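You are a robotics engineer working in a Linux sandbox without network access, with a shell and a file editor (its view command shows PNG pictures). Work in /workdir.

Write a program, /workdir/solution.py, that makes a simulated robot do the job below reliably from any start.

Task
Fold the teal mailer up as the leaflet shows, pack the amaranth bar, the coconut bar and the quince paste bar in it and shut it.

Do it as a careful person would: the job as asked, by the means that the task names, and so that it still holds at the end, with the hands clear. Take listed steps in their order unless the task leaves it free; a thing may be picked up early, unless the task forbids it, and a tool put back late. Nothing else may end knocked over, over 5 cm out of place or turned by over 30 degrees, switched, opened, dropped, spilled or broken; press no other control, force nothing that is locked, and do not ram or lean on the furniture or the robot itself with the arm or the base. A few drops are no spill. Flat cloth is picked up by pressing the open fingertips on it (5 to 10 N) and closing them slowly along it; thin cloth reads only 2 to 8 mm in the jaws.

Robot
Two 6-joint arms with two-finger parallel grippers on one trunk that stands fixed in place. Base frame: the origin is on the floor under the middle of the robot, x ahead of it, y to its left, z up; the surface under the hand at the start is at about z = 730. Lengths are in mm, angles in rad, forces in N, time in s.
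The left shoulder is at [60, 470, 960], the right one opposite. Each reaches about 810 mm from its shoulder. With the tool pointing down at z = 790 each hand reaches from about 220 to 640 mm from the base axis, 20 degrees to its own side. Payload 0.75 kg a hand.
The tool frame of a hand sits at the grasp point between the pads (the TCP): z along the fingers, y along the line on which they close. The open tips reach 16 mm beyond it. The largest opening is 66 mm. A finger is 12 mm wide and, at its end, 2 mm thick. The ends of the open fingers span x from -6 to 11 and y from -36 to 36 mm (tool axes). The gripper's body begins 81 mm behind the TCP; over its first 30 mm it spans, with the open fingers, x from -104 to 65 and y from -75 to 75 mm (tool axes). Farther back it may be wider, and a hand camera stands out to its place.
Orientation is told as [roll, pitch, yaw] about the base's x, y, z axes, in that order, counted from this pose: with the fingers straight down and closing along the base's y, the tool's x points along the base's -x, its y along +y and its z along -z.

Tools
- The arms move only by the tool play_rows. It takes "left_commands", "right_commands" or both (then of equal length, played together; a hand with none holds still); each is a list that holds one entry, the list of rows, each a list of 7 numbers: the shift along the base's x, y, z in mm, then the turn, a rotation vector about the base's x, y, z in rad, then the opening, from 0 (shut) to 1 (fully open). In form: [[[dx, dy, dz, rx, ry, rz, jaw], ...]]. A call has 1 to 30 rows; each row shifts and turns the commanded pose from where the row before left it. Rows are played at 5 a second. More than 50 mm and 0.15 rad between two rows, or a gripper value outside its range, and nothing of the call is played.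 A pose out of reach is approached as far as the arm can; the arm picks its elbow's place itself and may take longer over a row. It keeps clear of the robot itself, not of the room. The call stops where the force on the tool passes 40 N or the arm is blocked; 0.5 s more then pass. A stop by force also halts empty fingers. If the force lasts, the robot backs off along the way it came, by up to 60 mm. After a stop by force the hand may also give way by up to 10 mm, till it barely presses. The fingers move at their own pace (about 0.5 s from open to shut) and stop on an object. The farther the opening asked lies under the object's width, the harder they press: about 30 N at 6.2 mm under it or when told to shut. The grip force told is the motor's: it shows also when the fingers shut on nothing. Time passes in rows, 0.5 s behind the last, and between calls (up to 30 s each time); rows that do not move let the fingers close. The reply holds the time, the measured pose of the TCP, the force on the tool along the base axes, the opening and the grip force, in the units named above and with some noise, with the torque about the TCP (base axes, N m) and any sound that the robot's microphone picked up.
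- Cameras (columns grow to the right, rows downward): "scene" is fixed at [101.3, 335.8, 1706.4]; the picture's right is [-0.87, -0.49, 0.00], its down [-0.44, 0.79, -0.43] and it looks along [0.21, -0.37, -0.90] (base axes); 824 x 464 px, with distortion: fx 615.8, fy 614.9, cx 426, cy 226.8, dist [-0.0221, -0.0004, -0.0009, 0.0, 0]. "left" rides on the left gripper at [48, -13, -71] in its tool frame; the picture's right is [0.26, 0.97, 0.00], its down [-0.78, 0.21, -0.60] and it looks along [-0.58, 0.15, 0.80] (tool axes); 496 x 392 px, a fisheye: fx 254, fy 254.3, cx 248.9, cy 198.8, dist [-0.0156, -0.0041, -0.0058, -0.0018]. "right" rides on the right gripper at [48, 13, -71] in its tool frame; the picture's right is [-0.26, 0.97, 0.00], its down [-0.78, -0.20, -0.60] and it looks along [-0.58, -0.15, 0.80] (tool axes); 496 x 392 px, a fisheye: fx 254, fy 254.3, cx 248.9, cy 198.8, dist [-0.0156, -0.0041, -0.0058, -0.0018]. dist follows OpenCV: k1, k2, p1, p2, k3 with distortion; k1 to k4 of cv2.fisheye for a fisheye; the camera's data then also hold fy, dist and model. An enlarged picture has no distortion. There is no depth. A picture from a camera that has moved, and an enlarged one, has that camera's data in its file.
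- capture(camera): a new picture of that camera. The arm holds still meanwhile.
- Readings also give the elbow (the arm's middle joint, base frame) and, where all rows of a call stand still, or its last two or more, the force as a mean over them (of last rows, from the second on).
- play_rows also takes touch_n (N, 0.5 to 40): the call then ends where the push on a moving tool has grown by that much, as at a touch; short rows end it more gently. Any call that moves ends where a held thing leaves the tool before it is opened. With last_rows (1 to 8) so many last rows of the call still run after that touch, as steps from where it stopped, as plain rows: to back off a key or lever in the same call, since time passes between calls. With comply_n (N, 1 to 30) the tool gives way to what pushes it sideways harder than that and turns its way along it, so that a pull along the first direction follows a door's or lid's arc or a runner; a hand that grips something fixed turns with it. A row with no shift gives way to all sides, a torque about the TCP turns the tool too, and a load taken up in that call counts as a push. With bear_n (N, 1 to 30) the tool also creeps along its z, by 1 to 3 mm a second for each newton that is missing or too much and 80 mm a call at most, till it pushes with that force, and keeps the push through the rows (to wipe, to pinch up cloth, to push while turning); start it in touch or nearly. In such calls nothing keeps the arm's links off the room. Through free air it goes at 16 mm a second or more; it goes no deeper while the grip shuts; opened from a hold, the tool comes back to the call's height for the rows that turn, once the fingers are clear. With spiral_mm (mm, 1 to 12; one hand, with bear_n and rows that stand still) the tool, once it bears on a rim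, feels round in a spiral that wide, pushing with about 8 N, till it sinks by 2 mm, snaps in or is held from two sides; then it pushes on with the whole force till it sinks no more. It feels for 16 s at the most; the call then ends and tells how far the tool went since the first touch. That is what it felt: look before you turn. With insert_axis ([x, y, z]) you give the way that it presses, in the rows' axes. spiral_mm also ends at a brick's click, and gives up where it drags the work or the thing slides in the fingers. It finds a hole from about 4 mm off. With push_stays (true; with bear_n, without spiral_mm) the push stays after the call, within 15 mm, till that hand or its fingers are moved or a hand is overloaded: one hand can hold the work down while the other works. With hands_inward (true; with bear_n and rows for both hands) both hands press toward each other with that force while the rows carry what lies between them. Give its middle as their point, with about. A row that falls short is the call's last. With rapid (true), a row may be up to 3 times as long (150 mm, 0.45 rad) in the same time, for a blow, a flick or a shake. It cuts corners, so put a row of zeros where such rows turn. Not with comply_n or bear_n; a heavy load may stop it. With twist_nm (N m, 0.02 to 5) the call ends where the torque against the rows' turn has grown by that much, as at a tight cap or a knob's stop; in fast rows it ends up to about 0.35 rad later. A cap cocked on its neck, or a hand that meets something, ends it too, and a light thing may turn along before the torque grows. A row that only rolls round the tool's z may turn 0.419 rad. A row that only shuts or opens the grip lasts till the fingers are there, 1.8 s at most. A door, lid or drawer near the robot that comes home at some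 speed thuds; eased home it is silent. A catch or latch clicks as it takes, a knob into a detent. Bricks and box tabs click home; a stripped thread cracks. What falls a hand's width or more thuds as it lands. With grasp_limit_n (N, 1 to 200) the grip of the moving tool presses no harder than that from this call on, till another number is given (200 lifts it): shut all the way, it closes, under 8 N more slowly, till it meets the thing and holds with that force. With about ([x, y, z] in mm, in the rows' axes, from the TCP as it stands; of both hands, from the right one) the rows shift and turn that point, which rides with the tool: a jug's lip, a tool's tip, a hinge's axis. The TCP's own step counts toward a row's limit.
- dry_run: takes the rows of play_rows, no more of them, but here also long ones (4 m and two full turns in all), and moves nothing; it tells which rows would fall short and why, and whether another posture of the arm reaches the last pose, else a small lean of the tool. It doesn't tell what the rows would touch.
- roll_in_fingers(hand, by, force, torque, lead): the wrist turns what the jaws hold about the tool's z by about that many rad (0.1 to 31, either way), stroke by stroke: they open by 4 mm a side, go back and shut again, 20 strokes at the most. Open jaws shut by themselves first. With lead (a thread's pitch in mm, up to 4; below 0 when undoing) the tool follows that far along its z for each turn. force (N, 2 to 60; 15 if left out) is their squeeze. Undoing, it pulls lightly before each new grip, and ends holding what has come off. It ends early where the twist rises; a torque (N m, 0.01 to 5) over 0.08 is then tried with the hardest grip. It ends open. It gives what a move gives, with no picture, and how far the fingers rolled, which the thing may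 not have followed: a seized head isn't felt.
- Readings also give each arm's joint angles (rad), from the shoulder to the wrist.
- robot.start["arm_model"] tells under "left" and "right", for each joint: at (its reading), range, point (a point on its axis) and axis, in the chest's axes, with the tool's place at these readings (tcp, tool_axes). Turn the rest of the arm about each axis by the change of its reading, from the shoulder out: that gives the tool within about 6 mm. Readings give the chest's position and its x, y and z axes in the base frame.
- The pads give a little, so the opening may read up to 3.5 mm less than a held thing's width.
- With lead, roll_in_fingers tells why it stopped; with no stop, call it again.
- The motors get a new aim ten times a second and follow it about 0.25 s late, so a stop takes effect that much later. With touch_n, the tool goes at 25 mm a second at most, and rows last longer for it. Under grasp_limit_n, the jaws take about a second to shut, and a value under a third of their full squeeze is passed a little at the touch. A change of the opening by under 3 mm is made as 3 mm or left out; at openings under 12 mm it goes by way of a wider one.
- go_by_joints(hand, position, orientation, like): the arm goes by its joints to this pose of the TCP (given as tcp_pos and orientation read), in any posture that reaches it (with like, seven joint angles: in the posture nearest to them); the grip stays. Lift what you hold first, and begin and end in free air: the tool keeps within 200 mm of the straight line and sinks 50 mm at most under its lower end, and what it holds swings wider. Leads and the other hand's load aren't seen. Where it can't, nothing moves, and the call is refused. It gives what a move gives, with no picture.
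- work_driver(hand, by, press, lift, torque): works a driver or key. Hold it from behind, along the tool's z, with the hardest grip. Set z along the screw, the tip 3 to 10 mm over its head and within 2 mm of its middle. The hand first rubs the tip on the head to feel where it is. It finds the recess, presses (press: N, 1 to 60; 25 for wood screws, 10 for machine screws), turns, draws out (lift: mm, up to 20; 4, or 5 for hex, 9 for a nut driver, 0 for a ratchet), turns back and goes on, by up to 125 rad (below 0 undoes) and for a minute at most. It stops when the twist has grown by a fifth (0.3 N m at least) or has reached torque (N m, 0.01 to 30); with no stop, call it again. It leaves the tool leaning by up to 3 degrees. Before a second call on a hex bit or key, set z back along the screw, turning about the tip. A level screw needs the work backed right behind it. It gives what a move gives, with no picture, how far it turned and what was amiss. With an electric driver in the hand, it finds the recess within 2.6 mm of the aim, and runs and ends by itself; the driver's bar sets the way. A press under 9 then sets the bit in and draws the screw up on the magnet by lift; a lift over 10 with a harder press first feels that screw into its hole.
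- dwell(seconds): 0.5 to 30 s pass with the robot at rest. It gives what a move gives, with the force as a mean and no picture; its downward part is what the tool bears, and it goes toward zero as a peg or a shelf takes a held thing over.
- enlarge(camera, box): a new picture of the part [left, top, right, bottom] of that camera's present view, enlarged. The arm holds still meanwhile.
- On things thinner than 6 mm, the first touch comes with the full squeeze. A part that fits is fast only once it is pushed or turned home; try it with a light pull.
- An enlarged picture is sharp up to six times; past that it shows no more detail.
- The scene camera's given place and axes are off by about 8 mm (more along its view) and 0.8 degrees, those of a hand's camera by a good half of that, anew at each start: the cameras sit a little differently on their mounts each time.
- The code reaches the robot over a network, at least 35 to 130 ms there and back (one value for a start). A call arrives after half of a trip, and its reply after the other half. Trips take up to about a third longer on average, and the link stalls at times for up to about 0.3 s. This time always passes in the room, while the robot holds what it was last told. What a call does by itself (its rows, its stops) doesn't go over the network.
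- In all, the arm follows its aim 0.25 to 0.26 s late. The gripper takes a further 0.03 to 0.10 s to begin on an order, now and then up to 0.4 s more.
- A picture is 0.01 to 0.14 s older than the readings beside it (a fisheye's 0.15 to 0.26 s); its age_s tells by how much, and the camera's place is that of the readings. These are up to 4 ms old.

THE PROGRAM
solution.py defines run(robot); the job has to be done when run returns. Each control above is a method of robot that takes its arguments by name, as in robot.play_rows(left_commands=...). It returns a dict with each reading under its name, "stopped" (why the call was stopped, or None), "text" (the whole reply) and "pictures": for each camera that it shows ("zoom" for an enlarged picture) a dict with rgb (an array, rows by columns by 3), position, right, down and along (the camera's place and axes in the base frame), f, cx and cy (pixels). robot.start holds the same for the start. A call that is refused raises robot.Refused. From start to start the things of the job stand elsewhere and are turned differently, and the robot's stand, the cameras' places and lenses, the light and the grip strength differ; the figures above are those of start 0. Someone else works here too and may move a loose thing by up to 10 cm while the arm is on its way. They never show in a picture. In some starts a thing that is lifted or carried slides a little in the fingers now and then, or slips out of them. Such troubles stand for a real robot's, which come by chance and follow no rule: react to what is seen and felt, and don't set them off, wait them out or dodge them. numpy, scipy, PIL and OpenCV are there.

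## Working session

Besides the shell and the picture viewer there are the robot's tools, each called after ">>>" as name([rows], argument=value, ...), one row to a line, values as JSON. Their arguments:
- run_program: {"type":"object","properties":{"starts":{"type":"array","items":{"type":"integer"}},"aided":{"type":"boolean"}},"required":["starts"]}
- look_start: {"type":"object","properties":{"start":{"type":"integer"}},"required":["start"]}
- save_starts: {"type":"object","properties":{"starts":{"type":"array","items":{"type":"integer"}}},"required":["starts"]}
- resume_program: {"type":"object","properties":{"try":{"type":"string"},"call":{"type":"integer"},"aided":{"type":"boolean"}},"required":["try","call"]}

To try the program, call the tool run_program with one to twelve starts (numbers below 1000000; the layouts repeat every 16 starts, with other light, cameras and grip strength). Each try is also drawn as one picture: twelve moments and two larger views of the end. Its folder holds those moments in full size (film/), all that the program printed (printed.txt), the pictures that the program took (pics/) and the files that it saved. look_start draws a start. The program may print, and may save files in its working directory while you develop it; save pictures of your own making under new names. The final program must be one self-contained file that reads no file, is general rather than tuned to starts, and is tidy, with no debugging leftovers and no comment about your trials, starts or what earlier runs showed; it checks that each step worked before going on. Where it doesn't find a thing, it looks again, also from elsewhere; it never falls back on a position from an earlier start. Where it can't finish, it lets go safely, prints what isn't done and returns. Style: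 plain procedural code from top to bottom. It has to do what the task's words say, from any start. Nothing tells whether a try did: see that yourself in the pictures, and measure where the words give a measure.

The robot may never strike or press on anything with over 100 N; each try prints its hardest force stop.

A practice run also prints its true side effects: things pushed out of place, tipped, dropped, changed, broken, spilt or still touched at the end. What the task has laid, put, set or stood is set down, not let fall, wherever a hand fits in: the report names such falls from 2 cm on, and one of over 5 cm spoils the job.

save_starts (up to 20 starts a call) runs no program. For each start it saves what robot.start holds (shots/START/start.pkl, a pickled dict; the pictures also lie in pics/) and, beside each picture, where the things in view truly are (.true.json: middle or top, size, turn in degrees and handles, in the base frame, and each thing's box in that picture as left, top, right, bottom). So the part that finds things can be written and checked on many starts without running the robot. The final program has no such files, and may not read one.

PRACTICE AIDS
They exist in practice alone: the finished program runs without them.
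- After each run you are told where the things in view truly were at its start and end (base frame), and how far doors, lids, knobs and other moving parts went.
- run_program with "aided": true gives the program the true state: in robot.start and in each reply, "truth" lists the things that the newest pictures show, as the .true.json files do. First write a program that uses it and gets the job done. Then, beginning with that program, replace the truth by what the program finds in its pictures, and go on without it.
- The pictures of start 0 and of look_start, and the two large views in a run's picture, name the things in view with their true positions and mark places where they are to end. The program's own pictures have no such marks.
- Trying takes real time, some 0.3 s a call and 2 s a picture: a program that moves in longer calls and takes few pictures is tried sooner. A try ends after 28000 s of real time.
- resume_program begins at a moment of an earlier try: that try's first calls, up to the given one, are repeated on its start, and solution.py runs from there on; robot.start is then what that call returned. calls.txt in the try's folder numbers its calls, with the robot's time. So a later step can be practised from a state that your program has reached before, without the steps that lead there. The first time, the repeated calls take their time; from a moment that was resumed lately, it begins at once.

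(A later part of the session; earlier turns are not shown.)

```bash
cd /workdir; ls runs/052_start15 runs/051_start15; cat dev/f16.py; grep -h -B3 -A2 "click" runs/05[01]_start15/log.txt | cut -c1-200
```

```text
runs/051_start15:
c13.pkl
c14.pkl
c15.pkl
c16.pkl
calls.txt
film
film.png
lead.pkl
log.txt
pics
printed.txt
rec.pkl
solution.py

runs/052_start15:
c13.pkl
c14.pkl
calls.txt
film
film.png
lead.pkl
log.txt
pics
printed.txt
rec.pkl
solution.py
def body(robot):
    resume(robot, '053_start15/c14'); cheat(); set_jaw(LEFT, 0, grasp_limit_n=30)
    travel(RIGHT, at(190, -60, 150), tool(RIGHT, 50, 0, 120)); let_go_front(LEFT)
    grip_front(RIGHT); move(RIGHT, push=-12 * UP)
    vars(world).pop('home', 0); guard(); fold_wing(LEFT); guard(); checkpoint('c15')
    let_go_front(RIGHT)
    turn = tool(RIGHT, 40, 0, -90)
    travel(RIGHT, at(175, -20, 130), turn, 0); travel(RIGHT, at(125, 10, 110), turn, 0); look(RIGHT); place_tip(RIGHT, at(82, 10, 68)); touch_down(RIGHT, at(81, 10, 61), 10); shot(RIGHT, 'top held')
    hand = LEFT; turn = tool(hand, 38, 0, 0, (8, 90))
    def place(angle, gap=0): return touching('lid', own(hand, 10, 195), {'lid': angle}, turn, gap)
    travel(hand, at(*own(hand, 190, 70, 170)), turn, 0)
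    travel(hand, place(-8, 8) - 45 * turn[:, 2], turn); place_tip(hand, place(-8, 8), tries=1)
    for A in ((10, 25, 40), (50, 56), (62, 68), (75, 82), (90,)):
        move(hand, *[place(a) for a in A], step=7); shot(hand, f'lid {A[-1]}'); shot(RIGHT, ''); guard()
    for f in (6, 12, 20):
        move(hand, push=-f * UP); shot(hand, f'press {f}')
    wait(10); move(hand, push=0 * UP); lift(hand, 8); shot(hand, 'off 8'); lift(hand, 20); shot(hand, 'off 28'); draw_back(hand, 90); shot(hand, 'off'); snap('', False)
    wait(20); shot(hand, 'later'); checkpoint('c16')
[259 t=530] pinch 30  [364.0, -56.0] -89.0 0 tip [-83.3 -23.7  11. ] miss [-4.3 -1.7 -4. ] F [ 5  4 20] w 8.1
[263 t=536] left wall Ltop=80 Linner=99 [364.0, -57.0] -90.0 0 tip [-110.9  -45.1  119. ] miss [-0.9 -0.1 -1. ] F [ 6  2 -2] w 26.3
CHECKPOINT c9 after call 263 clock 536.5
  TEXT 264 heard: click
look left 23 [2.5 0.5 2.2] moved [-3.2 -2.3 -0.8] offset [0.  0.  6.4]
[275 t=573] gripped back=88 [363.0, -52.0] -89.0 0 tip [-28.1 -58.1  46.3] miss [2.3 0.6 0.4] F [-3 -2  2] w 2.6
```

```bash
cd /workdir; sed -n '/^def body/,$p' runs/052_start15/solution.py | head -24; grep -n "pinch\|half\|down\|plunge" runs/050_start15/log.txt | cut -c1-210
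```

```text
def body(robot):
    resume(robot, '050_start15/c12')
    world.robot.n = 315; hand = RIGHT; box.angles.update({'right outer': 90, 'right top': 70, 'right inner': 109})
    arms[hand].jaw, arms[hand].turn = .2, tool(hand, 0, 0, 90, (10, -90)); out = box.turn @ own(hand, 1, 0)
    recover(); shot(RIGHT, 'resynced'); shot(LEFT, 'resynced'); note(world.reply['text'][-300:])
    move(LEFT, push=-12 * UP); shot(LEFT, 'pressing')
    def top(tag): shot(hand, tag); a = true_angles(); note('     ', a['right outer'], a['right top'], a['right inner']); return a['right top'] > 79
    move(hand, at(*own(hand, 80, -20, 18)), step=3); top('raised')
    for grip, side, down in ((14, 0, 14), (14, 0, 22), (14, 8, 22), (14, 8, 27), (20, 12, 27), (30, 0, 28)):
        set_jaw(hand, 0, grasp_limit_n=grip); move(hand, push=side * out - down * UP); wait(1)
        if top(f'{grip} {side} {down}'): break
    move(hand, push=0 * UP); set_jaw(hand, .4); box.angles.update({'right top': 81, 'right inner': 98}); leave_wall(hand); checkpoint('c13')
    if not top('free'): return
    guard()
    fold_wing(RIGHT); guard(); checkpoint('c14')
    travel(RIGHT, at(190, -60, 150), tool(RIGHT, 50, 0, 120)); let_go_front(LEFT)
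    grip_front(RIGHT); move(RIGHT, push=-12 * UP)
    vars(world).pop('home'); guard(); fold_wing(LEFT); guard(); checkpoint('c15')
    let_go_front(RIGHT)
    turn = tool(RIGHT, 40, 0, -90)
    travel(RIGHT, at(175, -20, 130), turn, 0); travel(RIGHT, at(125, 10, 110), turn, 0); look(RIGHT); place_tip(RIGHT, at(82, 10, 68)); touch_down(RIGHT, at(81, 10, 61), 10); shot(RIGHT, 'top held')
    hand = LEFT; turn = tool(hand, 38, 0, 0, (8, 90))
    def place(angle, gap=0): return touching('lid', own(hand, 10, 195), {'lid': angle}, turn, gap)
    travel(hand, at(*own(hand, 190, 70, 170)), turn, 0)
26:[241 t=512] plunge Ltop=46 Linner=35 [365.0, -57.0] -90.0 0 tip [-81.7 -15.3  69.1] miss [2.4 1.9 1.9] F [-3  0  7] w 28.5
27:[243 t=514] plunge LBear=99 Louter=86 Ltop=79 [365.0, -57.0] -90.0 0 tip [-83.4 -16.9  58.7] miss [-0.2  0.2  2.4] F [ 2  2 14] w 28.9
28:[245 t=515] plunge LFear=89 LBear=89 Louter=89 Ltop=98 Linner=63 back=86 [365.0, -57.0] -90.0 0 tip [-82.2 -20.   41.5] miss [-0.6 -2.5 -4.6] F [-1 -3  6] w 24.4
29:[247 t=517] plunge  [365.0, -57.0] -90.0 0 tip [-78.4 -21.   34.4] miss [ 1.  -3.2 -2.5] F [-2 -3  5] w 22.2
30:[249 t=519] plunge  [365.0, -57.0] -90.0 0 tip [-76.8 -20.   26.1] miss [ 0.1 -2.1 -4.3] F [-5 -3  3] w 25.2
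31:[251 t=521] plunge  [365.0, -57.0] -90.0 0 tip [-74.1 -18.4  17.6] miss [ 0.9 -0.4  1.6] F [-7 -5  7] w 26.3
33:[255 t=526] pinch 14 Ltop=86 Linner=80 [364.0, -56.0] -89.0 0 tip [-77.  -21.3  17.1] miss [2.  0.7 2.1] F [ 7  5 15] w 21.5
34:[257 t=528] pinch 20 Ltop=78 Linner=103 [364.0, -56.0] -89.0 0 tip [-83.3 -23.6  11.3] miss [-4.3 -1.6 -3.7] F [ 6  5 13] w 8.5
35:[259 t=530] pinch 30  [364.0, -56.0] -89.0 0 tip [-83.3 -23.7  11. ] miss [-4.3 -1.7 -4. ] F [ 5  4 20] w 8.1
53:[304 t=614] plunge Router=90 Rtop=18 Rinner=33 [377.0, 37.0] -89.0 0 tip [ 83.7 -17.2  68.9] miss [-0.5 -0.   1.6] F [ 5 -3  8] w 28.1
54:[306 t=615] plunge Router=84 Rtop=85 [377.0, 37.0] -89.0 0 tip [ 83.4 -17.3  57.1] miss [ 0.2 -0.1  0.8] F [ 0  1 14] w 28.9
55:[308 t=618] plunge RFear=89 Router=89 Rtop=99 Rinner=61 [377.0, 37.0] -89.0 0 tip [ 77.2 -18.8  49.1] miss [-4.4 -1.3  2.9] F [-3  1  9] w 24.8
56:[310 t=620] plunge  [377.0, 37.0] -89.0 0 tip [ 73.3 -21.3  39.8] miss [-6.1 -3.5  2.9] F [-3 -1  7] w 22.9
57:[312 t=621] plunge  [377.0, 37.0] -89.0 0 tip [ 71.  -21.4  34.1] miss [-6.  -3.5  3.7] F [-1 -3  7] w 22.6
58:[314 t=623] plunge  [377.0, 37.0] -89.0 0 tip [ 67.9 -20.4  21.4] miss [-7.1 -2.4  5.4] F [ 0 -3  7] w 26.3
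60:[318 t=627] pinch 14 Rtop=95 Rinner=67 [375.0, 35.0] -90.0 0 tip [ 68.6 -24.1  20.9] miss [-10.4  -2.1   5.9] F [-11   6  12] w 21.8
61:[320 t=630] pinch 20 Rinner=69 [375.0, 34.0] -90.0 0 tip [ 69.  -24.5  20.7] miss [-10.   -2.5   5.7] F [-11   6  15] w 21.5
62:[322 t=632] pinch 30 Rtop=90 Rinner=74 [375.0, 34.0] -90.0 0 tip [ 69.6 -24.5  20.7] miss [-9.4 -2.5  5.7] F [-14   7  21] w 20.4
```

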